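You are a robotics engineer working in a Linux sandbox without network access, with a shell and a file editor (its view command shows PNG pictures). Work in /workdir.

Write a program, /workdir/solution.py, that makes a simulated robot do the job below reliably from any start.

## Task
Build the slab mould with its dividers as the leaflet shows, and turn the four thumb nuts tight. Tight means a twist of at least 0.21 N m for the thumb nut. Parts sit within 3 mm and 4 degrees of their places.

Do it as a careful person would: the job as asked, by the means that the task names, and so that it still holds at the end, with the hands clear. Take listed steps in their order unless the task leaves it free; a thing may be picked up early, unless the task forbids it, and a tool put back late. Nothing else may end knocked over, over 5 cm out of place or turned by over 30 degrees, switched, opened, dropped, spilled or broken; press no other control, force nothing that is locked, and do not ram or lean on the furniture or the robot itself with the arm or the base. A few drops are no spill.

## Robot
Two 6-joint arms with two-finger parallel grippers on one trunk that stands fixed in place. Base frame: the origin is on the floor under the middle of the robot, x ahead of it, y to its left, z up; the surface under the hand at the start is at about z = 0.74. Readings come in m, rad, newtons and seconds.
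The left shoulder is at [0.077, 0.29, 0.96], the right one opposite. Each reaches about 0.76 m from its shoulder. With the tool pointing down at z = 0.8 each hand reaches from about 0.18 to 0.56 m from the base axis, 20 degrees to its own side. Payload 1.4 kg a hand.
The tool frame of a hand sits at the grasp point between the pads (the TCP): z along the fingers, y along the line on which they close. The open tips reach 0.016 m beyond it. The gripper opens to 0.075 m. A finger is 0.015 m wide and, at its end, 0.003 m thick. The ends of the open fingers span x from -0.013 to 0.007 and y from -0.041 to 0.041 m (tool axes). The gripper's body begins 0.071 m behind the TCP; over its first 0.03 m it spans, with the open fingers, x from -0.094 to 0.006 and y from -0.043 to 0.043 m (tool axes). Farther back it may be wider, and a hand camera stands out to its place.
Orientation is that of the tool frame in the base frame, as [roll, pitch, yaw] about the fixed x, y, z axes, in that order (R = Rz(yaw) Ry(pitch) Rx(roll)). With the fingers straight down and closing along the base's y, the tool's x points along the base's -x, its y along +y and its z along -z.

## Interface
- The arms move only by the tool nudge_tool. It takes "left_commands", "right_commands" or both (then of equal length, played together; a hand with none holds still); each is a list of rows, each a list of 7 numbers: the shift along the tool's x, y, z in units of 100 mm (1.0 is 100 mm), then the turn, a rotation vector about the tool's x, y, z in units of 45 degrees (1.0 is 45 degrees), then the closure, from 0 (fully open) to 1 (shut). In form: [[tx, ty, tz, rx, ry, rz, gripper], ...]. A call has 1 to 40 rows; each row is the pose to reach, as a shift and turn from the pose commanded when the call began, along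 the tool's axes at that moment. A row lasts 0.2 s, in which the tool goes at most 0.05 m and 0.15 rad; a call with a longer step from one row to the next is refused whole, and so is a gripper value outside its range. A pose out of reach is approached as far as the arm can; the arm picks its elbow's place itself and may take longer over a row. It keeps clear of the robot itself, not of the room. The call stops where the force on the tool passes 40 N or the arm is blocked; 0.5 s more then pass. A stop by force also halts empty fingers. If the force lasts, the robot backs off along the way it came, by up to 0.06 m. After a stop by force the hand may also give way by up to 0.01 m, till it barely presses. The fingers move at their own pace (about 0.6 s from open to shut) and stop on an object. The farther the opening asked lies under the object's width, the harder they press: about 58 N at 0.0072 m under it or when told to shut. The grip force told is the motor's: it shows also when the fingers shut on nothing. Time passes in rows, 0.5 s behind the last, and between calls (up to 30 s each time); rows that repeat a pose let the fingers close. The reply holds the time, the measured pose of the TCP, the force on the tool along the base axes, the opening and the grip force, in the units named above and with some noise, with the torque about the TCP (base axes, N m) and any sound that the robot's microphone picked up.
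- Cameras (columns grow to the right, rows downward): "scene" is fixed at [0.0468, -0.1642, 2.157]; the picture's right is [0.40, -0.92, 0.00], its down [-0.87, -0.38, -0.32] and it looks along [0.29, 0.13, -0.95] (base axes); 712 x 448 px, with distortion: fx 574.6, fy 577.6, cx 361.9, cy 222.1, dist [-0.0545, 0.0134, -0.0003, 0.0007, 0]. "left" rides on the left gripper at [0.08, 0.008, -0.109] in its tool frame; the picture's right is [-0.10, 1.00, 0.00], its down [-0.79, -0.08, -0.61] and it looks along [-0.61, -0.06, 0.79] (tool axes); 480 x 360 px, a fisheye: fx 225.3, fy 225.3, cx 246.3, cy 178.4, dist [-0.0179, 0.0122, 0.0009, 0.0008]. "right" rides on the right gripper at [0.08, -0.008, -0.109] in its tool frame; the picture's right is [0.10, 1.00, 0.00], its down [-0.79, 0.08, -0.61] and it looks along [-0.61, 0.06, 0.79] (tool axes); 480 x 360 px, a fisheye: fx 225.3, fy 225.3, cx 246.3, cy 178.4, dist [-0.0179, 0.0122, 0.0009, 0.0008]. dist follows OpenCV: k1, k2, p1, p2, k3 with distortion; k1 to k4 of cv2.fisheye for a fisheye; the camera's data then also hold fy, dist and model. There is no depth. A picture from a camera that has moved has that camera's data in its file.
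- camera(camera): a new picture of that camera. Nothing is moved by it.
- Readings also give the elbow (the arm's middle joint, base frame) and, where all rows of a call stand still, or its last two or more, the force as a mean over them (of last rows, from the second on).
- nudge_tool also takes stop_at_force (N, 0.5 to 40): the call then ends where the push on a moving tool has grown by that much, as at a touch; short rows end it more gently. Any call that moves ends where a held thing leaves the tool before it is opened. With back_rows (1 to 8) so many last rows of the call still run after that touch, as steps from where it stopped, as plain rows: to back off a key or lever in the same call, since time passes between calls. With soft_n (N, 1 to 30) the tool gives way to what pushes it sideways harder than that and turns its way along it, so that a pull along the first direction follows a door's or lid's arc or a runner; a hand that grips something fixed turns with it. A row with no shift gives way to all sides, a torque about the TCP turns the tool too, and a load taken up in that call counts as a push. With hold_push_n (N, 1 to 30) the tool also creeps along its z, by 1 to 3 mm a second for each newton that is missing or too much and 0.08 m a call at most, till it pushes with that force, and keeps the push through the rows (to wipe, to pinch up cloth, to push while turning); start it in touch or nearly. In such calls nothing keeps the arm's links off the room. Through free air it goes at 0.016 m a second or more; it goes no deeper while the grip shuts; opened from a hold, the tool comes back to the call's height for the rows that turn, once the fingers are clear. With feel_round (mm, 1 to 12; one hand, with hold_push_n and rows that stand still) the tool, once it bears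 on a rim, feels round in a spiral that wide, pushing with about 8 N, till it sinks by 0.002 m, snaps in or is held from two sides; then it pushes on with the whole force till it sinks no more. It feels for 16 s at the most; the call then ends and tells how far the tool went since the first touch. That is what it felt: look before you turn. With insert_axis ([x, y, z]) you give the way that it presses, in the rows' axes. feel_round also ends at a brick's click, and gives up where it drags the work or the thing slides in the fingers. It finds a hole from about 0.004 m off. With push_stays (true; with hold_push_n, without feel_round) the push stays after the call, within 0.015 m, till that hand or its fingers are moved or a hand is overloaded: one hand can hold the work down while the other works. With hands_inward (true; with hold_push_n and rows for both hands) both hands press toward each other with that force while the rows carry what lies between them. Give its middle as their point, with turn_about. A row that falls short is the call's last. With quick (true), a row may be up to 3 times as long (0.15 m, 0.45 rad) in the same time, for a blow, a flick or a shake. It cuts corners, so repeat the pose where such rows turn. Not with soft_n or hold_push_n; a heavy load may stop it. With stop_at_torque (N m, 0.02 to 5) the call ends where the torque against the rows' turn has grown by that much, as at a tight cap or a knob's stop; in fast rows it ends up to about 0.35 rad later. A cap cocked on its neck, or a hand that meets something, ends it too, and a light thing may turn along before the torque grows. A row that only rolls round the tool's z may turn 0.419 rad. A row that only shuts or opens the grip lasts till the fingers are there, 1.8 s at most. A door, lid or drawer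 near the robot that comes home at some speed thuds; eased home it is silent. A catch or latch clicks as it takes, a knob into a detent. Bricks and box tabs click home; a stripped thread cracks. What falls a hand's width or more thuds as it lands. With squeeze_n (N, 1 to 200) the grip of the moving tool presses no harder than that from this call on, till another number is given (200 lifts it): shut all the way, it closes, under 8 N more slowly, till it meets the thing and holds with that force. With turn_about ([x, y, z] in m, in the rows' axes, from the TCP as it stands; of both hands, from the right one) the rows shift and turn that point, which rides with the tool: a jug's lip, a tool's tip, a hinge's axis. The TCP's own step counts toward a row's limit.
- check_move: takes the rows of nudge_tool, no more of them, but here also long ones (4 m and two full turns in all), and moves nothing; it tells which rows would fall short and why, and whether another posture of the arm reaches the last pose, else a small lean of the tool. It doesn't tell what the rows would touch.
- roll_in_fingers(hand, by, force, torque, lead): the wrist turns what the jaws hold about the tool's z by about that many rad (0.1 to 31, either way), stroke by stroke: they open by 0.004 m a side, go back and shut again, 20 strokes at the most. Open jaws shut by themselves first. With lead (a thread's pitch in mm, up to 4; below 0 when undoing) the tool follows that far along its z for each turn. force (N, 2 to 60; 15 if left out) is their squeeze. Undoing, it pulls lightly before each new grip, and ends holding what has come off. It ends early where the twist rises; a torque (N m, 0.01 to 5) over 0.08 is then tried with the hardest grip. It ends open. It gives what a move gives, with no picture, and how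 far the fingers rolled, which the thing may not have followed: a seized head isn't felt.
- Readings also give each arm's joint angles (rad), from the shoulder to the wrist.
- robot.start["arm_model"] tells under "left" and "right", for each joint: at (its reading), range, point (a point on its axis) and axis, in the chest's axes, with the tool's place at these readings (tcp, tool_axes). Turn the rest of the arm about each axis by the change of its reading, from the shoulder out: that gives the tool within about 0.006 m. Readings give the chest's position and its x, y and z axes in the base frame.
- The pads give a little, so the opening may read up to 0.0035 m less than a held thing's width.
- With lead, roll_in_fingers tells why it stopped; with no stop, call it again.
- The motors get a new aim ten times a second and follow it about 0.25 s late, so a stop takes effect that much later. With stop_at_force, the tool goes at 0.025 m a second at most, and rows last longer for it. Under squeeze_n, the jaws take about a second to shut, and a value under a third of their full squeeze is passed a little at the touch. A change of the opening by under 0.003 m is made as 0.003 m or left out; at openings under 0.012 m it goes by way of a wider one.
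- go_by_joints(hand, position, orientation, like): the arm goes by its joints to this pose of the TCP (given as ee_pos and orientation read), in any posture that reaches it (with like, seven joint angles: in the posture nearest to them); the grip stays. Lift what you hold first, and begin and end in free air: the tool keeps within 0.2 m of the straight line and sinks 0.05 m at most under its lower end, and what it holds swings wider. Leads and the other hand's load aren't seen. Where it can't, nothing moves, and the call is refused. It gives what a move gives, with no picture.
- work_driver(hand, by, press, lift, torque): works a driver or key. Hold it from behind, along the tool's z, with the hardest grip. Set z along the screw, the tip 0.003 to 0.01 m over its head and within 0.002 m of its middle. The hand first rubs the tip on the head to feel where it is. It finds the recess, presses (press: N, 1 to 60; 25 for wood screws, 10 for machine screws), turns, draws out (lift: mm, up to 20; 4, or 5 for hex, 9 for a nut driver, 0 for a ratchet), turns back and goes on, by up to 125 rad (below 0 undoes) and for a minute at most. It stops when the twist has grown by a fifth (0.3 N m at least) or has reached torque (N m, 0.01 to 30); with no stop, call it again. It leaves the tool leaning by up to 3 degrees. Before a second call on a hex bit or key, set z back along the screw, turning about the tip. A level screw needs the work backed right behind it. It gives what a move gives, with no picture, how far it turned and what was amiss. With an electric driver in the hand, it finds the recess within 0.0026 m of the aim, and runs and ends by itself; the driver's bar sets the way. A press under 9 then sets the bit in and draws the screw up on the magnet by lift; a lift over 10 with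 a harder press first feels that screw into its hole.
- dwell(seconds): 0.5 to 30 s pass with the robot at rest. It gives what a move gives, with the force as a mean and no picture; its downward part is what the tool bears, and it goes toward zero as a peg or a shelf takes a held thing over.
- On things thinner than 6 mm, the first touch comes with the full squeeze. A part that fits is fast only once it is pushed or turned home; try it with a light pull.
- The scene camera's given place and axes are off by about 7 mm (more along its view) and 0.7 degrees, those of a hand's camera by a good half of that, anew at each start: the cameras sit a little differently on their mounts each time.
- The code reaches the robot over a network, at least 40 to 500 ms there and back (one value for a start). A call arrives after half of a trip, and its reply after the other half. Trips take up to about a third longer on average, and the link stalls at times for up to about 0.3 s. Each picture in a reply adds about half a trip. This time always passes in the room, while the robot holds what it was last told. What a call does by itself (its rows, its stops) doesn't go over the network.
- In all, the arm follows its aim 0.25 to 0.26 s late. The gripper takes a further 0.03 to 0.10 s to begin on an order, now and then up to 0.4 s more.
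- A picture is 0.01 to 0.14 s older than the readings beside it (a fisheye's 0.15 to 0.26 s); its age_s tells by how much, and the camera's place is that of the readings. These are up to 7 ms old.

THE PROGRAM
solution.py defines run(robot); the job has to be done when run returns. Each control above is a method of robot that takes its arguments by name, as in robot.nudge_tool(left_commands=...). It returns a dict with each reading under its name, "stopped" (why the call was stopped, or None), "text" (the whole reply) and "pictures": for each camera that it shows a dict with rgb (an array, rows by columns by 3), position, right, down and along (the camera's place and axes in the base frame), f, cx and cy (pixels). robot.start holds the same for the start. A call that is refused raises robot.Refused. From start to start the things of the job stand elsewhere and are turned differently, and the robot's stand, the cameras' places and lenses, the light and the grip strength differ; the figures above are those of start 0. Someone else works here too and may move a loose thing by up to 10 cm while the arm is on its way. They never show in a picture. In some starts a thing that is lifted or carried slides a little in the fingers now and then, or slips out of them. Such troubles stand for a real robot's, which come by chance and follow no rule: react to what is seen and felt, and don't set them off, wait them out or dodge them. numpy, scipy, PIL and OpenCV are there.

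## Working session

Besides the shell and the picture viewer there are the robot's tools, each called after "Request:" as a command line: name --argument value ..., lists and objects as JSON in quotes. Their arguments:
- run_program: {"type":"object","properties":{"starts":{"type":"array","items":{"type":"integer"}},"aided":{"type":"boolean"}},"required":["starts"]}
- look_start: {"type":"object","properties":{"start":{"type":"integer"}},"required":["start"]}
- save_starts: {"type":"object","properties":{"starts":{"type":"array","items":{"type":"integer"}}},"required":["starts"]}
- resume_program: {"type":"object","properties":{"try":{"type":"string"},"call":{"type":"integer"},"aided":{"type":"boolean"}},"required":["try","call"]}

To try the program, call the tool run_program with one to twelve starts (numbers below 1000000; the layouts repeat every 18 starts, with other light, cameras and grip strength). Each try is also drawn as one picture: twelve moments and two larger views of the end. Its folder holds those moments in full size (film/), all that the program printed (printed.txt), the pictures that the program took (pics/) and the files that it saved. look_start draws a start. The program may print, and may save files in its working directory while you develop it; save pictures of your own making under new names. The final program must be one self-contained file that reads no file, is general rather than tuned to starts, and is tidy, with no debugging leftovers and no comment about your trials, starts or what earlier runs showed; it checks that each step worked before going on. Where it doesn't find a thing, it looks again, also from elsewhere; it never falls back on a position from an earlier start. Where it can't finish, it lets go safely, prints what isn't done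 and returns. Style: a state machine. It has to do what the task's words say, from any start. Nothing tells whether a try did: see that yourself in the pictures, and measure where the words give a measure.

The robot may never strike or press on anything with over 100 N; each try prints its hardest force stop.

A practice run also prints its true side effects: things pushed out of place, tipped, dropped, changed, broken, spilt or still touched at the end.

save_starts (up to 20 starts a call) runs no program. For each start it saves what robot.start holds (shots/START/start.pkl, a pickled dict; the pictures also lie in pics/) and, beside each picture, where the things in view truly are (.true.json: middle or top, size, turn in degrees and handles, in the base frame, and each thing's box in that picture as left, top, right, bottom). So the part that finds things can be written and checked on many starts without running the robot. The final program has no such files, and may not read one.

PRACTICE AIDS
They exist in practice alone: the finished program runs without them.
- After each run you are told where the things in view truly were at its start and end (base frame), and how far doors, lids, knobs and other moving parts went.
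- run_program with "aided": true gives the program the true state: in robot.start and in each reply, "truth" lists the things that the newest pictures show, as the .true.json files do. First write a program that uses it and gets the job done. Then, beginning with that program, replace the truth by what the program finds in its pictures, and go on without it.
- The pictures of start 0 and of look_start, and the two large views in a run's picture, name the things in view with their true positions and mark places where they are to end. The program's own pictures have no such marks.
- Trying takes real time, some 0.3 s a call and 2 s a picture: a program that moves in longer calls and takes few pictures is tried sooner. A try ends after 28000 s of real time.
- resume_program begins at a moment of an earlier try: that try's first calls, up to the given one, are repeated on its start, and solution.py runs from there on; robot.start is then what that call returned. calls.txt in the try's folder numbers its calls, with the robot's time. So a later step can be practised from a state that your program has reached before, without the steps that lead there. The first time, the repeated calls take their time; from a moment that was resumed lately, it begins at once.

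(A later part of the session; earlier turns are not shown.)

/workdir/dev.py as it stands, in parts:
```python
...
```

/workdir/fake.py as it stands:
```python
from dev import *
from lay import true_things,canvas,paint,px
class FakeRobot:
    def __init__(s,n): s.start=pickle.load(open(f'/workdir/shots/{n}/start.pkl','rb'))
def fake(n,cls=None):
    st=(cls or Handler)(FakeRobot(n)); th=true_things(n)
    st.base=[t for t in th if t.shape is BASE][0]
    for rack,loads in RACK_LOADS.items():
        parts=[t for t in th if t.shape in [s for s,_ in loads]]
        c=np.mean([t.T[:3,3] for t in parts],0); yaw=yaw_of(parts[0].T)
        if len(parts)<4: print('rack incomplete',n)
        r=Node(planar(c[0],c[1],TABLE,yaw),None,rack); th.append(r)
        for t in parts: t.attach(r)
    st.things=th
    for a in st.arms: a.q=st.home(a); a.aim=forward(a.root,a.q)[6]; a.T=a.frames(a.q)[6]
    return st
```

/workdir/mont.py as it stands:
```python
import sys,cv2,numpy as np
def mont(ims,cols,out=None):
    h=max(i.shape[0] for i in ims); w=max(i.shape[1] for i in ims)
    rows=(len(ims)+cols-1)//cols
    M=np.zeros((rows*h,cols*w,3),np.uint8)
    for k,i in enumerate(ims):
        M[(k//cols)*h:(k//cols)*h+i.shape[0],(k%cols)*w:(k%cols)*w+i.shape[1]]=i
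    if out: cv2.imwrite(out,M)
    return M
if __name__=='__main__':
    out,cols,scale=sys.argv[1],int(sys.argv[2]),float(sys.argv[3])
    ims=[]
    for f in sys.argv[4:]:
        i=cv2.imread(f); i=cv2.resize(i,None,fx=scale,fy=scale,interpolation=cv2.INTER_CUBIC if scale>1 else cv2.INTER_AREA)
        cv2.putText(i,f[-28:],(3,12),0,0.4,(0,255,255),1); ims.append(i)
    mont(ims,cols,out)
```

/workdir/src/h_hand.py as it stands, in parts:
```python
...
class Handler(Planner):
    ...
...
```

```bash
        """Poses at which the thing could stand free on the table, or on the base's plate."""
        low, high = self.patch
        x, y, yaw = self.random.uniform((*low, -np.pi), (*high, np.pi), (4000, 3)).T
        poses = planar(x, y, TABLE, yaw)
        feet = apply(poses, thing.shape.filling(1))
        on_table = np.all((feet[..., :2] > low) & (feet[..., :2] < high), (1, 2))
        on_plate = np.all(np.abs(apply(inv(self.base.world()), feet)[..., :2]) < BASE.high[:2], (1, 2))
        poses[:, 2, 3] += on_plate * PLATE * MM
        poses, on_plate = poses[on_table], on_plate[on_table]
        return poses[self.clearance(thing, raised(poses, on_plate * 1.1 * margin)) > margin]

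    def grasp_for_regrasp(self, thing):
        """A grasp that sets the thing down where it can be taken afresh for a seat."""
        awkward, _, hold, _ = grasps(thing.shape)
        hold, spots = hold[awkward < 0.5], self.spots(thing, 0.02)
        seats = np.concatenate([self.base.world() @ seat @ turns(thing.shape) for seat in self.empty_seats(thing.shape)])
        ease = np.max([np.minimum(self.ease(arm, spots[:, None] @ hold),
                                  self.ease(arm, seats[:, None] @ hold, HOVER[thing.shape]).max(0)).max(1) for arm in self.arms], 0)
        spots = spots[ease > 0.12][:100]
        while len(spots):
            grasp = self.choose_grasp(thing, spots, extra=2 * norm(spots[:, :3, 3] - thing.world()[:3, 3]))
            if grasp is None:
                break
            with supposing(thing, grasp.place):
                onward = self.grasp_for_seat(thing)
            if onward and onward.cost < 3:
                return grasp
            spots = spots[norm(twist(inv(grasp.place) @ spots) * [20, 20, 20, 1, 1, 1]) > 0.7]
        return None

    # ------------------------------------------------------------ bringing things within reach

    def base_goal(self):
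        """Where the base has to stand for both arms to reach all of the mould, or None if it stands well."""
        def strain(poses):
            studs = apply(poses, np.pad(STUDS, ((0, 0), (0, 1))) * MM)
            far = np.array([norm((studs - arm.root[:3, 3])[..., :2]) for arm in self.arms])
            return np.maximum(far.min(0).max(-1), 0.47) + 0.25 * np.maximum(far.max((0, 2)), 0.62)

        T = self.base.world()
        x, y, turn = grid(np.arange(-0.16, 0.001, 0.005), np.arange(-0.08, 0.081, 0.01), np.linspace(0, 1, 3))
        goals = planar(T[0, 3] + x, T[1, 3] + y, TABLE, yaw_of(T) - turn * wrap(yaw_of(T) - np.pi / 2, np.pi))
        goals = goals[apply(goals, BASE.filling(1))[..., 0].min(1) > self.patch[0][0] - 0.018]
        cost = strain(goals) + 0.1 * norm(goals[:, :3, 3] - T[:3, 3])
        for i in np.argsort(cost):
            if cost[i] > strain(T) - 0.012:
                break
            if self.way_is_free(self.base, goals[i]):
                return goals[i]
        return None

    def way_is_free(self, thing, goal):
        """Whether the thing can slide to the goal without meeting anything but nuts."""
        room = self.clearance(thing, between(thing.world(), goal, np.linspace(0, 1, 7)), self.loose(NUT))
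        return room.min() > min(room[0] - 0.002, 0.012) and room[-1] > 0.014

    def rack_goal(self, rack):
        """A place near by at which all of the rack's load is within reach, or None if it stands well."""
        def ease(poses):
            least = []
            for part in self.members(rack):
                awkward, reach, _, _ = grasps(part.shape)
                tools = (poses @ part.T)[:, None] @ reach[awkward < 3][::3]
                least.append(np.max([self.ease(arm, tools).max(1) for arm in self.arms], 0))
            return np.min(least, 0)

        T = rack.world()
        if all(self.grasp_for_seat(part) for part in self.members(rack)) and ease(T[None])[0] > 0.08:
            return None
        x, y, turn = grid(np.arange(-0.036, 0.001, 0.009), np.arange(-0.02, 0.021, 0.01), np.arange(-20, 21, 4) * DEG)
        goals = planar(T[0, 3] + x, T[1, 3] + y, TABLE, yaw_of(T) + turn)
        near = norm(goals[:, :2, 3] - self.first_places[rack][:2, 3]) < 0.037
        near &= np.abs(wrap(yaw_of(goals) - yaw_of(self.first_places[rack]))) < 21 * DEG
        goals, effort = goals[near], (np.hypot(x, y) + 0.1 * np.abs(turn))[near]
        gain = np.minimum(ease(goals), 0.2) - effort
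        for i in np.argsort(-gain):
            if gain[i] > min(ease(T[None])[0], 0.2) and self.way_is_free(rack, goals[i]):
                return goals[i]
        return None

    def nuts_in_way(self, thing, goal):
        way = [Node(T @ inv(thing.world()) @ node.world(), shape=node.shape)
               for T in between(thing.world(), goal, np.linspace(0, 1, 6)) for node in self.family(thing)]
        return [nut for nut in self.loose(NUT) if gaps(nut.world()[:3, 3], way) < 0.026], way

    def grasp_for_parking(self, nut, way):
        spots = self.spots(nut, 0.022)
        spots = spots[(gaps(spots[:, :3, 3], way) > 0.04) & (spots[:, 2, 3] < TABLE + MM)]
        spots = spots[np.max([self.ease(arm, raised(spots, 0.02) @ DOWN) for arm in self.arms], 0) > 0.2][:150]
        return self.choose_grasp(nut, spots, extra=2 * norm(spots[:, :3, 3] - nut.world()[:3, 3])) if len(spots) else None

    def choose_hook(self, bar):
        """(arm, tool poses, the bar's new pose) to swing one end of a far bar nearer with a fingertip behind it."""
        T, options = bar.world(), []
        T = T if T[0, 1] > 0 else T @ spin(Z, np.pi)
        for end, angle in itertools.product((-1, 1), np.arange(8, 45, 6) * DEG):
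            pivot = T @ slide(X, -0.11 * end)
            swing = pivot @ spin(Z, np.linspace(0, -end * angle, 5)) @ inv(pivot)
            if self.clearance(bar, swing[2:] @ T).min() > 0.003:
                with supposing(bar, swing[-1] @ T):
                    grasp = self.grasp_for_seat(bar)
                options.append(((grasp.cost if grasp else 20 - 15 * angle) + 5 * angle, end, swing))
        along, aside, pitch, roll = grid(np.arange(0.05, 0.101, 0.0125), np.arange(-40, 41, 10) * DEG,
                                         np.arange(15, 56, 5) * DEG, np.arange(-105, 106, 15) * DEG)
        awkward = (aside / 0.5) ** 2 + (pitch / 0.7) ** 2 + ((aside - roll) % np.pi - np.pi / 2) ** 2 + ((along - 0.08) / 0.03) ** 2
        for _, end, swing in sorted(options, key=lambda option: option[0]):
            tools = (T @ planar(end * along, 0.015, 0.0055, np.pi / 2 + aside) @ spin(Y, -pitch) @ DOWN
                     @ spin(Z, roll) @ slide(Z, -0.016))
            for arm in self.arms:
                ease = np.minimum(self.ease(arm, tools, 0.03), self.ease(arm, swing[-1] @ tools, 0.03))
                some = np.flatnonzero(ease > LEEWAY)
                for i in some[np.argsort(awkward[some] + 0.1 / np.minimum(ease[some], 0.4))[:60]]:
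                    if self.room(arm, arm.posture(swing @ tools[i]), 0, [bar], shy=False).min() > -0.0005:
                        return arm, inv(bar.world()) @ swing @ tools[i], swing[-1] @ bar.world()
        return None

    def choose_strokes(self, nut):
        """An arm and tool poses round the nut, in the base's frame, in the order of a stroke that tightens it."""
        yaws, best = np.arange(144) * -5 * DEG, (0, None, None)
        for arm, tilt in itertools.product(self.arms, np.arange(0, 41, 8) * DEG):
            height = (NUT_SEAT + 5) * MM + 0.016 * np.cos(tilt) + 0.0055 * np.sin(tilt)
            poses = planar(nut.T[0, 3], nut.T[1, 3], height, yaws) @ slide(X, -0.007 * np.sin(tilt)) @ spin(Y, -tilt) @ DOWN
            tools = self.base.world() @ poses
            good = self.ease(arm, tools, 0.004) > 0.06
            good[good] = self.room(arm, arm.posture(tools[good]), 0.042, [nut], laden=False, shy=False) > 0
            for usable, run in itertools.groupby(range(len(yaws)), good.__getitem__):
                run = list(run)
                worth = usable * len(run) * (1 - tilt)
                if worth > best[0] and len(run) > 6:
                    best = (worth, arm, poses[run])
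        if best[1] is None:
            raise Trouble("no hand can turn the thumb nut")
        return best[1:]

    # ------------------------------------------------------------ viewpoints

'''+vp.replace('''        other, random = self.other(arm), np.random.default_rng(self.views_chosen)
        self.views_chosen += 1
        round_about, steep, far, right, up, roll = random.uniform(''','''        other = self.other(arm)
        round_about, steep, far, right, up, roll = self.random.uniform('''))
p='src/f_find.py'; s=open(p).read()
s=s.replace('''    views_chosen = 0
''','''    def __init__(self, robot):
        super().__init__(robot)
        self.base, self.patch, self.first_places = None, None, {}
        self.random = np.random.default_rng(0)
''').replace('''        self.map_table(views)
''','''        self.first_places = {thing: thing.world() for thing in self.things}
        self.map_table(views)
''')
open(p,'w').write(s)
p='src/a_geo.py'; s=open(p).read()
s=s.replace('import itertools\n','import collections\nimport contextlib\nimport functools\nimport itertools\n'); open(p,'w').write(s)
E
cat > src/h_hand.py <<'E'
# ---------------------------------------------------------------- handling parts

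SURVEY = [(0.36, 0.10, 0.99, -10, 20, WIDEST), (0.48, 0.27, 0.97, 0, 30, 0.04), (0.32, 0.33, 0.99, 0, 0, 0.0)]
IN_HAND = sigma((2, 0.2, 2), (0.3, 1.5, 0.3))
CREEP = sigma((1, 0.03, 1), (0.05, 0.7, 0.05))
SET_DOWN = sigma((3, 3, 0.3), (0.2, 0.2, 2))
IN_SEAT = sigma((1, 1, 2), (1, 1, 0.5))
WIDE_SEARCH = (24, 16, 12, 8, 5, 3, 2.5)
AMPLE_TORQUE = 0.36


def between_pads(T):
    """A part's pose in the tool's frame once the pads have squared it up."""
    for _ in range(3):
        T = frame(turn=np.cross(T[:3, 1] * np.sign(T[1, 1]), Y)) @ T
    return slide(Y, -T[1, 3]) @ T


def upright(T, level):
    return planar(T[0, 3], T[1, 3], level, yaw_of(T))


class Handler(Planner):
    """Takes things, watches them in the hand and sets them in their places."""

    def survey_views(self):
        views = []
        for arm in self.arms:
            for x, y, z, yaw, pitch, arm.opening in SURVEY:
                self.travel(arm, arm.posture(planar(x, y * arm.side, z, yaw * arm.side * DEG) @ spin(Y, -pitch * DEG) @ DOWN))
                views.append(self.kept(self.photograph(arm, gauge=arm.opening > 0)))
        return views + [self.kept(self.photograph())]

    def face(self, arm, points, **options):
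        """Takes an empty hand to where its camera sees the points."""
        self.travel(arm, self.viewpoint(arm, points, **options))

    def search(self, thing):
        """Finds a thing that has moved: round its last place first, then all over the table."""
        last = thing.world()
        points = apply(upright(last, TABLE), np.stack(grid([-0.1, 0, 0.1], [-0.1, 0, 0.1], [0.02]), 1))
        views = [self.kept(self.photograph())]
        for arm in sorted(self.arms, key=lambda arm: norm(arm.root[:3, 3] - last[:3, 3])):
            self.face(arm, points, nearest=0.22)
            views.append(self.kept(self.photograph(arm)))
            self.observe(views[-1:], skip=self.family(thing))
            if self.locate(thing, views, around(thing, 0.27)):
                return
        views = self.survey_views()
        self.observe(views, within=3, skip=self.family(thing))
        if not self.locate(thing, views):
            raise Trouble(f"the {thing.shape.name} is not in sight")

    # ------------------------------------------------------------ taking and letting go

    def come_down(self, arm, thing, pose, opening, lift=LIFT):
        """Brings the hand from above to a pose in the thing's frame, looking at the thing on the way."""
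        whole = thing.chain()[-1]
        arm.opening = opening
        self.travel(arm, arm.posture(raised(thing.world() @ pose, lift)))
        for height in (0.6 * lift, 0):
            self.belief.loosen(whole, LYING_DOUBT)
            if (whole if thing.shape is STUD else thing) not in self.look(arm):
                self.missing.append(whole if thing.shape is STUD else thing)
                raise Trouble(f"the {thing.shape.name} is not where it was")
            self.straight(arm, raised(thing.world() @ pose, height))
        self.settle(arm, thing.world() @ pose, 1.5 * MM, 2)

    def shut_on(self, arms, shape):
        self.grip(arms, 0)
        note("gripped", [round(arm.width / MM, 1) for arm in arms])  #dbg
        if any(not -3.6 * MM < arm.width - thickness(shape) < 3 * MM for arm in arms):
            raise Trouble(f"the {shape.name} is not between the fingers")

    def pick_up(self, grasp):
        arm, thing = grasp.arm, grasp.thing
        self.come_down(arm, thing, grasp.reach, grasp.opening)
        T = inv(arm.T) @ thing.world() @ grasp.reach @ inv(grasp.hold)
        self.shut_on([arm], thing.shape)
        if thing.shape is NUT:
            T = T @ spin(Z, yaw_of(grasp.hold))
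        thing.parent, thing.T, arm.held = arm, between_pads(T), thing
        self.belief.loosen(thing, IN_HAND, keep=0)
        self.straight(arm, raised(arm.T, LIFT))

    def watch(self, arm, *cameras):
        """Looks at the held part and at what lies round it."""
        part, before = arm.held, arm.held.T
        self.belief.loosen(part, CREEP)
        seen = self.look(arm, *cameras)
        note("  in hand", (twist(inv(before) @ part.T) / sigma(1, 1)).round(1))  #dbg
        if part not in seen:
            raise Trouble(f"the {part.shape.name} is not seen in the hand")

    def bring(self, arm, pose, tolerance=0.7 * MM, tries=3):
        """Brings the held part to a pose."""
        self.settle(arm, pose @ inv(arm.held.T), tolerance, tries)

    def lower(self, arm, *poses, force=14, stride=0.005):
        """Takes the held part through poses till it meets resistance; returns how far it is above the last."""
        self.straight(arm, *(pose @ inv(arm.held.T) for pose in poses), stride=stride, stop_at_force=force)
        corners = arm.held.shape.filling(1)
        return (apply(arm.held.world(), corners) - apply(poses[-1], corners))[:, 2].mean()

    def let_go(self, arm, parent, lift=LIFT):
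        part = arm.held
        self.relax([arm])
        self.grip([arm], thickness(part.shape) + 0.013)
        part.attach(parent)
        arm.held = None
        self.straight(arm, raised(arm.T, lift))

    def set_down(self, arm, place):
        """Stands the held part on the table or on the plate."""
        part = arm.held
        self.travel(arm, arm.posture(raised(place, 0.03) @ inv(part.T)))
        self.watch(arm)
        self.lower(arm, raised(place, 0.008), raised(place, -0.002), force=8, stride=0.01)
        self.let_go(arm, None)
        part.T = upright(part.T, place[2, 3])
        self.belief.loosen(part, SET_DOWN, keep=0)
        if part not in self.look(arm):
            self.missing.append(part)

    # ------------------------------------------------------------ bringing things within reach

    def drag(self, thing, handles, goal):
        """Slides a thing over the table by its handles."""
        grasps_chosen, start = [], thing.world()
        for handle, arms in handles:
            grasp = self.choose_grasp(handle, (goal @ inv(start) @ handle.world())[None], arms=arms)
            if grasp is None:
                raise Trouble(f"no hand can move the {thing.shape.name}")
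            self.come_down(grasp.arm, handle, grasp.reach, grasp.opening)
            grasps_chosen.append(grasp)
        arms, start = [grasp.arm for grasp in grasps_chosen], thing.world()
        self.shut_on(arms, handles[0][0].shape)
        holds = {arm: inv(start) @ arm.T for arm in arms}
        for _ in range(2):
            self.follow({arm: self.line(arm, goal @ holds[arm]) for arm in arms}, stride=0.008, turn=0.03)
            note("dragged", [(arm.lag() / MM).round(1) for arm in arms], [self.reply[arm.hand + "_wrist_force"] for arm in arms])  #dbg
        self.relax(arms)
        thing.T = upright(between(*(arm.T @ inv(holds[arm]) for arm in (arms[0], arms[-1])), 0.5), TABLE)
        self.belief.loosen(thing, 2 * SET_DOWN * [1, 1, 0, 0, 0, 1])
        self.grip(arms, grasps_chosen[0].opening)
        self.follow({arm: self.line(arm, raised(arm.T, LIFT)) for arm in arms}, stride=0.025)
        if not set(self.members(thing)) & set(self.look(*arms, reaches=WIDE_SEARCH)):
            self.missing.append(thing)

    def hook(self, bar, arm, sweep, outcome):
        self.come_down(arm, bar, sweep[0], 0, 0.03)
        self.straight(arm, *(bar.world() @ sweep[1:]), stride=0.008, turn=0.04)
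        self.straight(arm, raised(arm.T, 0.04))
        bar.T = outcome
        self.missing.append(bar)

    # ------------------------------------------------------------ building

    def insert(self, arm, seat, dipped_end):
        """Lowers the held part into its seat, with the other hand's camera looking on."""
        part, other = arm.held, self.other(arm)
        shape, entry = part.shape, ENTRY[arm.held.shape]

        def over(height, shift=0.0, dip=0.0):
            return self.base.world() @ seat @ frame((shift * dipped_end, 0, height), (0, dipped_end * dip / shape.high[0], 0))

        self.travel(arm, arm.posture(over(HOVER[shape]) @ inv(part.T)))
        cameras = [] if shape is NUT else [other]
        if cameras:
            other.opening = 0
            busy = arm.posture(np.array([over(entry + 0.008), over(0)]) @ inv(part.T))
            self.face(other, apply(over(entry + 0.008), shape.filling(1)), busy=busy, facing=over(0)[:3, 1])
        self.belief.loosen(self.base, LYING_DOUBT)
        self.watch(arm, *cameras)
        self.bring(arm, over(entry + 0.008), tries=2)
        self.watch(arm, *cameras)
        if shape in (END_WALL, BAR, NUT):
            self.bring(arm, over(entry + 0.002), 1 * MM)
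            way = [over(entry - 0.009)]
        else:
            self.bring(arm, over(entry + 0.0055, -0.0022, 0.0035))
            way = [over(entry - 0.001, -0.0022, 0.0035), over(entry - 0.001, 0.0035, 0.0035),
                   over(entry - 0.005, 0.003), over(entry - 0.012, 0.001)]
        short = self.lower(arm, *way, force=9, stride=0.002)
        note("entered", round(short / MM, 1), (twist(inv(way[-1]) @ part.world()) / sigma(1, 1)).round(1), (arm.lag() / MM).round(1), self.reply[arm.hand + "_wrist_force"])  #dbg
        self.look(arm, *cameras)  #dbg
        if short > 0.004:
            self.relax([arm])
            self.straight(arm, over(HOVER[shape]) @ inv(part.T))
            return False
        if shape is not NUT:
            self.relax([arm])
            short = self.lower(arm, over(-0.0015))
            note("lowered", round(short / MM, 1), (twist(inv(over(0)) @ part.world()) / sigma(1, 1)).round(1), (arm.lag() / MM).round(1), self.reply[arm.hand + "_wrist_force"])  #dbg
        self.let_go(arm, self.base, 0.012 if shape is NUT else LIFT)
        return True

    def misfit(self, part, seat):
        """How far the part's corners lie from where they belong, in the base's frame."""
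        corners = part.shape.filling(1)
        return apply(part.T, corners) - apply(seat, corners)

    def twist_felt(self, arm):
        return self.reply[arm.hand + "_ft_torque"][2]

    def screw_down(self, nut):
        """Runs the nut down with a light grip, then tightens it with a firm one; returns the twist that it took."""
        arm, stroke = self.choose_strokes(nut)
        arm.opening = 0.042
        if norm(arm.T[:2, 3] - nut.world()[:2, 3]) < 0.02:
            self.straight(arm, raised(arm.T, 0.02))
        self.come_down(arm, nut, inv(nut.T) @ stroke[0], 0.042, 0.025)
        turned = 0
        while turned < 9 * 2 * np.pi:
            self.grip([arm], 0, squeeze=14)
            if abs(arm.width - thickness(NUT)) > 4 * MM:
                raise Trouble("the thumb nut is not between the fingers")
            cut = self.follow({arm: arm.posture(raised(self.base.world() @ stroke, -1.5 * MM))}, turn=0.33, quick=True, stop_at_torque=0.12)
            reached = np.argmin(norm(arm.posture(self.base.world() @ stroke) - arm.q))
            turned += reached * 5 * DEG
            felt = self.twist_felt(arm)
            note("stroke", round(turned / 2 / np.pi, 2), cut, felt, ((arm.aimed() - arm.q) * 1e3).round())  #dbg
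            self.grip([arm], 0.042)
            self.follow({arm: arm.posture(self.base.world() @ stroke[reached::-1])}, turn=0.4, quick=True)
            if cut or felt > 0.15:
                felt = self.tighten(arm, stroke)
                if felt >= AMPLE_TORQUE:
                    self.straight(arm, raised(arm.T, 0.03))
                    return felt
        raise Trouble("the thumb nut does not get tight")

    def tighten(self, arm, stroke):
        """Turns on in small steps until the twist is ample; returns the twist felt."""
        first = max(len(stroke) // 2 - 5, 0)
        self.follow({arm: arm.posture(self.base.world() @ stroke[:first + 1])}, turn=0.4, quick=True)
        self.grip([arm], 0)
        angle = felt = 0
        while felt < AMPLE_TORQUE and angle < 30 * DEG:
            angle += (2 if felt < 0.12 else 0.7) * DEG
            self.follow({arm: arm.posture(self.base.world() @ between(stroke[first], stroke[first + 1], angle / (5 * DEG)))[None]})
            felt = self.twist_felt(arm)
            note("  tighten", round(angle / DEG, 1), felt, ((arm.aimed() - arm.q) * 1e3).round(), round(yaw_of(arm.T) / DEG, 1))  #dbg
        self.relax([arm])
        self.grip([arm], 0.042)
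        if felt < AMPLE_TORQUE:
            self.follow({arm: arm.posture(self.base.world() @ stroke[first::-1])}, turn=0.4, quick=True)
        return felt
E
cat > src/i_job.py <<'E'
# ---------------------------------------------------------------- the job as a state machine

MOST_TROUBLES = 3


class Job(Handler):
    """Each state is a method that does one step, checks it and names the next state."""

    def __init__(self, robot):
        super().__init__(robot)
        self.state, self.troubles = "survey", 0
        self.grasp = self.seat = self.goal = None
        self.arranged, self.twists = [], {}

    def work(self):
        while self.state:
            checkpoint(self)  #dbg
            try:
                self.state = getattr(self, self.state)()
            except (Trouble, self.robot.Refused) as trouble:
                note("TROUBLE", self.state, trouble)  #dbg
                print(f"{self.state}: {trouble}")
                return

    def survey(self):
        self.take_stock(self.survey_views())
        return "choose"

    def choose(self):
        """Decides what comes next."""
        if self.missing:
            return "find"
        if len(self.arranged) < 3:
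            return "arrange"
        for nut in self.things:
            if nut.shape is NUT and nut.parent is self.base and nut not in self.twists:
                return "screw"
        shape = next((shape for shape in SEATS if self.empty_seats(shape)), None)
        if shape is None:
            return "finish"
        parts = self.loose(shape)
        options = [grasp for grasp in map(self.grasp_for_seat, parts[:1] if shape in (END_WALL, BAR) else parts) if grasp]
        self.grasp = min(options, key=lambda grasp: grasp.cost, default=None)
        if self.grasp and (self.grasp.cost < 6 or shape not in (END_WALL, BAR)):
            self.seat = inv(self.base.world()) @ self.grasp.place
            return "pick"
        self.goal = self.choose_hook(parts[0]) if shape is BAR else None
        if self.goal:
            return "fetch"
        regrasp = self.grasp_for_regrasp(parts[0]) if shape in (END_WALL, BAR, NUT) else None
        if regrasp is None and self.grasp is None:
            raise Trouble(f"no hand can take the {shape.name}")
        self.seat = None if regrasp else inv(self.base.world()) @ self.grasp.place
        self.grasp = regrasp or self.grasp
        return "pick"

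    def find(self):
        thing = self.missing[0].chain()[-1]
        self.search(thing)
        self.missing = [node for node in self.missing if node not in self.family(thing)]
        return "choose"

    def arrange(self):
        """Draws the base and then the racks within reach, putting nuts aside that lie in the way."""
        thing = [thing for thing in self.things if thing is self.base or thing.shape in RACK_LOADS][len(self.arranged)]
        if self.goal is None:
            self.goal = self.base_goal() if thing is self.base else self.rack_goal(thing)
        if self.goal is not None:
            note("goal", thing.shape.name, thing.T[:2, 3].round(3), round(yaw_of(thing.T) / DEG), self.goal[:2, 3].round(3), round(yaw_of(self.goal) / DEG))  #dbg
            nuts, way = self.nuts_in_way(thing, self.goal)
            if nuts:
                self.grasp, self.seat = self.grasp_for_parking(nuts[0], way), None
                if self.grasp is None:
                    raise Trouble("there is no place to put a thumb nut aside")
                return "pick"
            if thing is self.base:
                studs = sorted((Node(frame((x * MM, y * MM, 0)), thing, STUD) for x, y in STUDS), key=lambda stud: stud.world()[0, 3])
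                handles = list(zip(sorted(studs[:2], key=lambda stud: -stud.world()[1, 3]), ([arm] for arm in self.arms)))
            else:
                handles = [(min(self.members(thing), key=lambda part: part.world()[0, 3]), None)]
            self.drag(thing, handles, self.goal)
        self.goal = None
        self.arranged.append(thing)
        return "choose"

    def fetch(self):
        self.hook(self.loose(BAR)[0], *self.goal)
        self.goal = None
        return "choose"

    def pick(self):
        g = self.grasp  #dbg
        note("grasp", g.thing.shape.name, g.thing.world()[:2, 3].round(3), g.arm.hand, "cost", round(g.cost, 1), "along", round(g.hold[0, 3] / MM), "tilt", round(180 - tilt_of(g.hold) / DEG), "lean", round(norm(twist(inv(g.hold) @ g.reach)[3:]) / DEG), "to", g.place[:3, 3].round(3), self.seat is not None)  #dbg
        self.pick_up(self.grasp)
        return "put_down" if self.seat is None else "fit"

    def put_down(self):
        grasp = self.grasp
        self.set_down(grasp.arm, grasp.place @ (spin(Z, yaw_of(grasp.hold)) if grasp.thing.shape is NUT else frame()))
        return "choose"

    def fit(self):
        seat = self.seat @ spin(Z, yaw_of(self.grasp.hold)) if self.grasp.thing.shape is NUT else self.seat
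        if not any(self.insert(self.grasp.arm, seat, end) for end in (1, -1, 1)):
            raise Trouble(f"the {self.grasp.thing.shape.name} does not go in")
        return "check"

    def check(self):
        part = self.grasp.thing
        part.T = raised(self.seat, (THREAD_START - NUT_SEAT) * MM * (part.shape is NUT))
        self.belief.loosen(part, IN_SEAT, keep=0)
        seen = self.look(*self.arms)
        note("checked", part.shape.name, part in seen, (twist(inv(self.seat) @ part.T) / sigma(1, 1)).round(1))  #dbg
        if part not in seen:
            raise Trouble(f"the {part.shape.name} is not seen in its seat")
        return "choose"

    def screw(self):
        nut = next(nut for nut in self.things if nut.shape is NUT and nut.parent is self.base and nut not in self.twists)
        self.twists[nut] = self.screw_down(nut)
        nut.T = upright(nut.T, NUT_SEAT * MM)
        self.belief.loosen(nut, IN_SEAT)
        return "choose"

    def finish(self):
        for arm in self.arms:
            self.travel(arm, self.home(arm))
        return None


def run(robot):
    Job(robot).work()
E
python3 - <<'E'
p='/workdir/src/e_arm.py'; s=open(p).read()
s=s.replace('def observe(self, views, within=0.45, **options):','def observe(self, views, within=0.45, skip=(), **options):').replace('''if thing.shape not in RACK_LOADS
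                 and norm(''','''if thing.shape not in RACK_LOADS
                 and thing not in skip and norm(''')
open(p,'w').write(s)
p='/workdir/dev.py'; s=open(p).read()
s+='''
SAVE=[False]; STOP=[None]
def checkpoint(job):
    if SAVE[0]: save_state(job,job.state)
    if STOP[0] and STOP[0](job): raise KeyboardInterrupt
def go(robot,resume=None,stop=None,prep=None):
    """dev entry: resume=(run,call)"""
    LOG[0]=open('log.txt','w'); SHOW[0]=True; SAVE[0]=True; STOP[0]=stop
    if resume: job=load_state(*resume); job.robot=Tap(robot)
    else: job=Job(Tap(robot))
    if prep: prep(job)
    try: job.work()
    except KeyboardInterrupt: pass
    return job
'''
s=s.replace("note('== state saved',tag,'t',rep.get('t'))","note('==',tag,'t',rep.get('t'))").replace("f'state/{CALLS[0]:04d}.pkl','wb') as f: _P(f).dump(job)","f'state/{CALLS[0]:04d}.pkl','wb') as f: _P(f).dump(job)")
open(p,'w').write(s)
E
cat > t15.py <<'E'
# offline dry run of the planner on true layouts
from fake import *
LOG[0]=open('/dev/null','w')
def dry(n):
    st=fake(n,Job); st.first_places={t:t.world() for t in st.things}; st.map_table([]) if 0 else None
    c=np.vstack([apply(t.world(),t.shape.filling(1)) for t in st.things])[:,:2]; st.patch=c.min(0),c.max(0)
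    x,y=max((t.T[0,3],t.T[1,3]) for t in st.things if t.shape is BAR)
    st.obstacles=FURNITURE+[Node(frame((x+0.028,y,TABLE),(0,12*DEG,0)),shape=Shape('leaflet',boxes=[(0,99,-225,225,0,330)]))]
    out=[]; ims=[paint(canvas(),sorted(st.things,key=lambda t:t.world()[2,3]))]; slow=0
    def drag(thing,handles,goal):
        for h,arms in handles:
            g=st.choose_grasp(h,(goal@inv(thing.world())@h.world())[None],arms=arms)
            if g is None: raise Trouble('no handle')
        out.append(f'drag {thing.shape.name} {((goal-thing.T)[:2,3]/MM).round()} {wrap(yaw_of(goal)-yaw_of(thing.T))/DEG:.0f} ->{goal[:2,3].round(3)}'); thing.T=goal
    st.drag=drag; state='choose'
    try:
      for k in range(90):
        t0=time.time()
        if state in('choose','arrange'):
            if state=='choose' and len(st.arranged)==3 and not st.loose(NUT) and len(st.twists)==len([t for t in st.things if t.shape is NUT]): break
            state=getattr(st,state)()
            if len(st.arranged)==3 and len(ims)==1: ims.append(paint(canvas(),sorted(st.things,key=lambda t:t.world()[2,3])))
        elif state=='pick':
            g=st.grasp; lean=norm(twist(inv(g.hold)@g.reach)[3:])/DEG
            if st.seat is None or g.cost>2.5: out.append(f"{'stage ' if st.seat is None else ''}{g.thing.shape.name[:5]} {g.cost:.1f}"+(f' lean{lean:.0f}' if lean>1 else ''))
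            g.thing.parent,g.thing.T=(None,g.place) if st.seat is None else (st.base,st.seat); state='choose'
        elif state=='fetch':
            b=st.loose(BAR)[0]; a,sw,o=st.goal; out.append(f'hook {a.hand[0]} {wrap(yaw_of(o)-yaw_of(b.T))/DEG:.0f} p{180-tilt_of(sw[0])/DEG:.0f}'); b.T=o; st.goal=None; state='choose'
        elif state=='screw':
            nut=next(t for t in st.things if t.shape is NUT and t.parent is st.base and t not in st.twists); a,s=st.choose_strokes(nut); st.twists[nut]=1
            out.append(f'{len(s)*5}/{180-tilt_of(s[0])/DEG:.0f}'); state='choose'
        else: break
        slow=max(slow,time.time()-t0)
    except Trouble as e: out.append(f'TROUBLE {e}')
    print(n,f'[{slow:.0f}s]',' | '.join(out),flush=True); cv2.imwrite(f'v/dry{n}.png',np.hstack(ims))
for n in map(int,sys.argv[1:]): dry(n)
E
export OMP_NUM_THREADS=1 OPENBLAS_NUM_THREADS=1; (python3 t15.py 0 1 2 3 4 5 6 7 8 > v/d0.txt 2>&1 & python3 t15.py 9 10 11 12 13 14 15 16 17 > v/d1.txt 2>&1; wait); cat v/d0.txt v/d1.txt
```

```text
Traceback (most recent call last):
  File "/workdir/t15.py", line 36, in <module>
    for n in map(int,sys.argv[1:]): dry(n)
                                    ~~~^^^
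  File "/workdir/t15.py", line 21, in dry
    state=getattr(st,state)()
  File "/workdir/src/i_job.py", line 67, in arrange
    self.goal = self.base_goal() if thing is self.base else self.rack_goal(thing)
                ~~~~~~~~~~~~~~^^
  File "/workdir/src/g_plan.py", line 152, in base_goal
    if cost[i] > strain(T) - 0.012:
                 ~~~~~~^^^
  File "/workdir/src/g_plan.py", line 144, in strain
    return np.maximum(far.min(0).max(-1), 0.47) + 0.25 * np.maximum(far.max((0, 2)), 0.62)
                                                                    ~~~~~~~^^^^^^^^
numpy.exceptions.AxisError: axis 2 is out of bounds for array of dimension 2
Traceback (most recent call last):
  File "/workdir/t15.py", line 36, in <module>
    for n in map(int,sys.argv[1:]): dry(n)
                                    ~~~^^^
  File "/workdir/t15.py", line 21, in dry
    state=getattr(st,state)()
  File "/workdir/src/i_job.py", line 67, in arrange
    self.goal = self.base_goal() if thing is self.base else self.rack_goal(thing)
                ~~~~~~~~~~~~~~^^
  File "/workdir/src/g_plan.py", line 152, in base_goal
    if cost[i] > strain(T) - 0.012:
                 ~~~~~~^^^
  File "/workdir/src/g_plan.py", line 144, in strain
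    return np.maximum(far.min(0).max(-1), 0.47) + 0.25 * np.maximum(far.max((0, 2)), 0.62)
                                                                    ~~~~~~~^^^^^^^^
numpy.exceptions.AxisError: axis 2 is out of bounds for array of dimension 2
```

```bash
cd /workdir; sed -i 's/np.maximum(far.max((0, 2)), 0.62)/np.maximum(far.max((0, -1)), 0.62)/' src/g_plan.py; cat > dry.sh <<'E'
export OMP_NUM_THREADS=1 OPENBLAS_NUM_THREADS=1; (python3 t15.py 0 1 2 3 4 5 6 7 8 > v/d0.txt 2>&1 & python3 t15.py 9 10 11 12 13 14 15 16 17 > v/d1.txt 2>&1; wait); tail -n 12 v/d0.txt v/d1.txt
E
bash dry.sh
```

```text
==> v/d0.txt <==
0 [2s] drag base [-45.  -0.] 0 ->[ 0.412 -0.002] | stage end w 1.2 | hook r -14 p25 | hook l 14 p30 | clamp 2.9 | 240/0 | 245/0 | 240/0
1 [1s] stage thumb 0.6 | stage thumb 0.5 | drag base [-125.   20.] 0 ->[ 0.417 -0.088] | drag rack [0. 0.] 16 ->[ 0.536 -0.4  ] | stage end w 6.4 | hook r -26 p35 | hook r -38 p40 | clamp 2.5 | 245/0 | 240/0 | 240/0
2 [1s] stage thumb 0.3 | drag base [-80.  -0.] 0 ->[ 0.415 -0.   ] | long  2.8 | hook l 14 p25 | hook r -26 p35 | clamp 2.7 | 240/0 | 240/0 | 240/0
3 [1s] stage thumb 0.3 | stage thumb 0.6 | drag base [-115.   20.] 1 ->[ 0.385 -0.084] | end w 3.1 lean16 | stage end w 5.7 lean24 | hook r -14 p25 | hook r -26 p35 | 250/0 | 240/0 | 240/0
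4 [1s] stage thumb 0.5 | stage thumb 0.2 | stage thumb 0.8 | drag base [-85.  30.] 1 ->[ 0.423 -0.029] | stage end w 5.2 | hook r 14 p25 | hook r -32 p50 | clamp 3.9 | 245/0 | 240/0 | 235/0
5 [1s] stage thumb 0.5 | stage thumb 0.4 | drag base [-105.  -30.] -6 ->[0.438 0.075] | drag rack [  0. -10.] -20 ->[ 0.574 -0.193] | stage end w 7.7 lean40 | long  2.9 | hook l 26 p35 | clamp 3.0 | hook l 32 p40 | clamp 3.3 | 245/0 | 240/0 | 135/16
6 [1s] stage thumb 0.3 | stage thumb 0.2 | drag base [-55.  -0.] -1 ->[ 0.399 -0.035] | hook r -8 p20 | hook l -20 p45 | 245/0 | 235/0 | 245/0
7 [1s] stage thumb 0.5 | stage thumb 0.4 | drag base [-80. -30.] 1 ->[0.41  0.017] | end w 3.7 lean16 | hook l 14 p25 | hook l 26 p35 | clamp 2.5 | 245/0 | 240/0 | 240/0
8 [1s] stage thumb 0.8 | stage thumb 0.2 | drag base [-110.   30.] -3 ->[ 0.441 -0.084] | drag rack [0. 0.] 12 ->[ 0.52  -0.398] | end w 5.7 | stage end w 10.0 lean24 | hook r -26 p35 | hook r -32 p40 | clamp 3.3 | 245/0 | 240/0 | 240/0

==> v/d1.txt <==
9 [1s] stage thumb 0.4 | stage thumb 0.5 | stage thumb 0.7 | drag base [-110.   10.] 6 ->[ 0.388 -0.049] | end w 4.3 lean8 | long  3.1 | hook l -20 p50 | hook r -26 p40 | clamp 2.5 | 245/0 | 240/0 | 240/0
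10 [1s] stage thumb 0.4 | stage thumb 0.6 | drag base [-80.  10.] 0 ->[ 0.406 -0.036] | stage end w 3.1 | hook l -20 p50 | hook r -26 p40 | clamp 2.5 | 245/0 | 240/0 | 240/0
11 [1s] drag base [-30. -30.] 1 ->[0.387 0.058] | hook l 8 p20 | 245/0 | 245/0 | 240/0
12 [1s] stage thumb 0.4 | stage thumb 0.4 | stage thumb 0.8 | drag base [-110.   40.] 0 ->[ 0.397 -0.074] | stage end w 5.7 lean24 | hook r -20 p25 | hook r -26 p35 | 245/0 | 240/0 | 245/0
13 [2s] drag base [-40.  -0.] -1 ->[ 0.413 -0.007] | clamp 3.8 | hook l 14 p30 | clamp 2.9 | 240/0 | 240/0 | 240/0
14 [1s] stage thumb 0.6 | stage thumb 1.0 | drag base [-80.  10.] 0 ->[ 0.415 -0.04 ] | end w 4.9 lean16 | long  3.4 | hook l -20 p45 | hook r -26 p35 | clamp 2.5 | 240/0 | 240/0 | 240/0
15 [1s] stage thumb 1.0 | drag base [-85.  20.] 0 ->[ 0.46 -0.08] | drag rack [0. 0.] 16 ->[ 0.544 -0.404] | end w 4.7 lean24 | stage end w 6.8 lean32 | hook r -20 p30 | clamp 2.9 | hook r -26 p40 | clamp 5.8 | 240/0 | 240/0 | 230/8
16 [1s] stage thumb 0.3 | stage thumb 0.5 | drag base [-110.  -40.] 0 ->[ 0.398 -0.154] | drag rack [0. 0.] 8 ->[ 0.556 -0.391] | stage end w 5.0 lean24 | hook r -20 p25 | hook r -26 p35 | 250/0 | 240/0 | 240/0
17 [1s] stage thumb 0.4 | stage thumb 1.1 | drag base [-115.   -0.] -1 ->[ 0.438 -0.043] | stage thumb 0.2 | drag rack [0. 0.] 12 ->[ 0.568 -0.33 ] | stage end w 6.7 lean32 | hook r -26 p35 | clamp 2.6 | hook r -32 p40 | clamp 2.8 | 245/0 | 240/0 | 230/8
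```

```bash
cd /workdir; cat > solution.py <<'E'
import sys; sys.path.insert(0,'/workdir')
from dev import *
def run(robot):
    go(robot)
E
cat > lg.sh <<'E'
# usage: lg.sh RUN [tail]   compact log
grep -v "candidate\|  locate\|  base \|fingers\|viewpoint\|  miss \|] fit \|== choose\|== arrange\|  in hand" /workdir/runs/$1/log.txt | cut -c1-${3:-230} | tail -n ${2:-40}
E
```

```text
(no output)
```

Request:
run_program --starts '[0,5,12,15]' --aided true

```text
start 0: the program ran to its end; ended at 1505 s after 899 calls; force stops 0; side effects: none; picture: runs/014_start0/film.png
truly, at the start (base frame, m): slab mould base middle [0.457, -0.002, 0.784], turned -90.0 degrees; grooved end wall middle [0.522, 0.196, 0.762], turned 170.0 degrees; side wall middle [0.437, -0.3, 0.768], turned -69.0 degrees; long divider middle [0.52, -0.267, 0.768], turned -69.0 degrees; clamp bar middle [0.591, -0.007, 0.746], turned -89.0 degrees; grooved end wall middle [0.57, 0.3, 0.762], turned -179.0 degrees; side wall middle [0.479, -0.284, 0.768], turned -69.0 degrees; long divider middle [0.562, -0.251, 0.768], turned -69.0 degrees; clamp bar middle [0.628, 0.0, 0.746], turned -90.0 degrees; short divider middle [0.353, 0.296, 0.768], turned -7.0 degrees; short divider middle [0.348, 0.256, 0.768], turned -7.0 degrees; short divider middle [0.344, 0.216, 0.768], turned -7.0 degrees; short divider middle [0.339, 0.177, 0.768], turned -7.0 degrees; thumb nut middle [0.279, -0.025, 0.748], turned -43.0 degrees; thumb nut middle [0.304, -0.233, 0.748], turned -83.0 degrees; thumb nut middle [0.248, -0.136, 0.748], turned -173.0 degrees
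truly, at the end (base frame, m): slab mould base middle [0.415, -0.002, 0.784], turned -90.0 degrees; grooved end wall middle [0.416, -0.112, 0.778], turned -180.0 degrees; side wall middle [0.341, -0.004, 0.778], turned 90.0 degrees; long divider middle [0.392, -0.003, 0.778], turned 90.0 degrees; clamp bar middle [0.341, -0.004, 0.807], turned -89.0 degrees; grooved end wall middle [0.415, 0.107, 0.778], turned 0.0 degrees; side wall middle [0.489, -0.003, 0.778], turned 90.0 degrees; long divider middle [0.44, -0.002, 0.778], turned -90.0 degrees; clamp bar middle [0.489, -0.003, 0.807], turned -90.0 degrees; short divider middle [0.416, -0.063, 0.778], turned 1.0 degrees; short divider middle [0.416, -0.023, 0.778], turned 0.0 degrees; short divider middle [0.415, 0.017, 0.778], turned 0.0 degrees; short divider middle [0.415, 0.057, 0.778], turned 0.0 degrees; thumb nut middle [0.34, 0.109, 0.821], turned 24.0 degrees; thumb nut middle [0.488, 0.11, 0.821], turned -170.0 degrees; thumb nut middle [0.49, -0.114, 0.821], turned 146.0 degrees

start 5: the program ran to its end; ended at 232 s after 183 calls; force stops 0; side effects: none; picture: runs/014_start5/film.png
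truly, at the start (base frame, m): slab mould base middle [0.543, 0.105, 0.784], turned -84.0 degrees; grooved end wall middle [0.599, 0.352, 0.762], turned -106.0 degrees; side wall middle [0.506, -0.181, 0.768], turned -92.0 degrees; long divider middle [0.596, -0.183, 0.768], turned -92.0 degrees; clamp bar middle [0.689, 0.061, 0.746], turned -93.0 degrees; grooved end wall middle [0.716, 0.345, 0.762], turned -89.0 degrees; side wall middle [0.551, -0.182, 0.768], turned -92.0 degrees; long divider middle [0.641, -0.185, 0.768], turned -92.0 degrees; clamp bar middle [0.728, 0.1, 0.746], turned -90.0 degrees; short divider middle [0.45, 0.411, 0.768], turned 14.0 degrees; short divider middle [0.459, 0.372, 0.768], turned 14.0 degrees; short divider middle [0.469, 0.333, 0.768], turned 14.0 degrees; short divider middle [0.479, 0.294, 0.768], turned 14.0 degrees; thumb nut middle [0.374, 0.117, 0.748], turned 157.0 degrees; thumb nut middle [0.398, -0.132, 0.748], turned 53.0 degrees; thumb nut middle [0.384, -0.074, 0.748], turned -57.0 degrees
truly, at the end (base frame, m): slab mould base middle [0.441, 0.075, 0.784], turned -90.0 degrees; grooved end wall middle [0.44, 0.184, 0.778], turned 0.0 degrees; side wall middle [0.51, -0.171, 0.768], turned -107.0 degrees; long divider middle [0.597, -0.193, 0.768], turned -105.0 degrees; clamp bar middle [0.689, 0.061, 0.746], turned -93.0 degrees; grooved end wall middle [0.441, -0.035, 0.778], turned -180.0 degrees; side wall middle [0.553, -0.183, 0.768], turned -105.0 degrees; long divider middle [0.641, -0.203, 0.768], turned -105.0 degrees; clamp bar middle [0.728, 0.1, 0.746], turned -90.0 degrees; short divider middle [0.45, 0.411, 0.768], turned 14.0 degrees; short divider middle [0.459, 0.372, 0.768], turned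 14.0 degrees; short divider middle [0.469, 0.333, 0.768], turned 14.0 degrees; short divider middle [0.479, 0.294, 0.768], turned 14.0 degrees; thumb nut middle [0.447, -0.116, 0.748], turned 141.0 degrees; thumb nut middle [0.406, -0.226, 0.748], turned 58.0 degrees; thumb nut middle [0.386, -0.186, 0.748], turned 48.0 degrees
pick: the side wall is not where it was

start 12: the program ran to its end; ended at 640 s after 436 calls; force stops 0; side effects: sl bar1 is still touched; picture: runs/014_start12/film.png
truly, at the start (base frame, m): slab mould base middle [0.507, -0.114, 0.784], turned -90.0 degrees; grooved end wall middle [0.556, 0.137, 0.762], turned -83.0 degrees; side wall middle [0.416, -0.377, 0.768], turned -91.0 degrees; long divider middle [0.506, -0.378, 0.768], turned -91.0 degrees; clamp bar middle [0.639, -0.104, 0.746], turned -89.0 degrees; grooved end wall middle [0.653, 0.136, 0.762], turned -100.0 degrees; side wall middle [0.461, -0.377, 0.768], turned -91.0 degrees; long divider middle [0.551, -0.378, 0.768], turned -91.0 degrees; clamp bar middle [0.678, -0.1, 0.746], turned -90.0 degrees; short divider middle [0.424, 0.216, 0.768], turned 0.0 degrees; short divider middle [0.424, 0.176, 0.768], turned 0.0 degrees; short divider middle [0.424, 0.136, 0.768], turned 0.0 degrees; short divider middle [0.424, 0.096, 0.768], turned 0.0 degrees; thumb nut middle [0.365, -0.075, 0.748], turned -151.0 degrees; thumb nut middle [0.333, -0.14, 0.748], turned -12.0 degrees; thumb nut middle [0.346, -0.203, 0.748], turned -23.0 degrees
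truly, at the end (base frame, m): slab mould base middle [0.397, -0.074, 0.784], turned -91.0 degrees; grooved end wall middle [0.399, 0.036, 0.778], turned -1.0 degrees; side wall middle [0.323, -0.074, 0.778], turned 89.0 degrees; long divider middle [0.373, -0.074, 0.778], turned 89.0 degrees; clamp bar middle [0.323, -0.074, 0.807], turned -91.0 degrees; grooved end wall middle [0.396, -0.184, 0.778], turned 179.0 degrees; side wall middle [0.472, -0.075, 0.778], turned 89.0 degrees; long divider middle [0.421, -0.075, 0.778], turned -91.0 degrees; clamp bar middle [0.606, -0.079, 0.746], turned -119.0 degrees; short divider middle [0.398, -0.054, 0.779], turned -1.0 degrees; short divider middle [0.398, -0.014, 0.779], turned -1.0 degrees; short divider middle [0.397, -0.094, 0.779], turned -1.0 degrees; short divider middle [0.396, -0.134, 0.779], turned -1.0 degrees; thumb nut middle [0.353, -0.362, 0.748], turned -170.0 degrees; thumb nut middle [0.347, -0.263, 0.748], turned 99.0 degrees; thumb nut middle [0.365, -0.315, 0.748], turned 34.0 degrees
fetch: a move was cut short: out of reach

start 15: the program ran to its end; ended at 67 s after 36 calls; force stops 0; side effects: sl nut1 is still touched; picture: runs/014_start15/film.png
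truly, at the start (base frame, m): slab mould base middle [0.545, -0.1, 0.784], turned -90.0 degrees; grooved end wall middle [0.631, 0.147, 0.762], turned -92.0 degrees; side wall middle [0.476, -0.402, 0.768], turned -92.0 degrees; long divider middle [0.566, -0.405, 0.768], turned -92.0 degrees; clamp bar middle [0.67, -0.117, 0.746], turned -88.0 degrees; grooved end wall middle [0.68, 0.128, 0.762], turned -88.0 degrees; side wall middle [0.521, -0.404, 0.768], turned -92.0 degrees; long divider middle [0.611, -0.406, 0.768], turned -92.0 degrees; clamp bar middle [0.728, -0.1, 0.746], turned -90.0 degrees; short divider middle [0.488, 0.21, 0.768], turned -10.0 degrees; short divider middle [0.481, 0.17, 0.768], turned -10.0 degrees; short divider middle [0.475, 0.131, 0.768], turned -10.0 degrees; short divider middle [0.468, 0.091, 0.768], turned -10.0 degrees; thumb nut middle [0.396, -0.247, 0.748], turned -7.0 degrees; thumb nut middle [0.412, 0.003, 0.748], turned -48.0 degrees; thumb nut middle [0.424, -0.304, 0.748], turned -162.0 degrees
truly, at the end (base frame, m): slab mould base middle [0.545, -0.1, 0.784], turned -90.0 degrees; grooved end wall middle [0.631, 0.147, 0.762], turned -92.0 degrees; side wall middle [0.476, -0.402, 0.768], turned -92.0 degrees; long divider middle [0.566, -0.405, 0.768], turned -92.0 degrees; clamp bar middle [0.67, -0.117, 0.746], turned -88.0 degrees; grooved end wall middle [0.68, 0.128, 0.762], turned -88.0 degrees; side wall middle [0.521, -0.404, 0.768], turned -92.0 degrees; long divider middle [0.611, -0.406, 0.768], turned -92.0 degrees; clamp bar middle [0.728, -0.1, 0.746], turned -90.0 degrees; short divider middle [0.488, 0.21, 0.768], turned -10.0 degrees; short divider middle [0.481, 0.17, 0.768], turned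 -10.0 degrees; short divider middle [0.475, 0.131, 0.768], turned -10.0 degrees; short divider middle [0.468, 0.091, 0.768], turned -10.0 degrees; thumb nut middle [0.396, -0.247, 0.748], turned -7.0 degrees; thumb nut middle [0.404, -0.408, 0.779], turned -2.0 degrees; thumb nut middle [0.424, -0.304, 0.748], turned -162.0 degrees
put_down: the thumb nut is not seen in the hand
```

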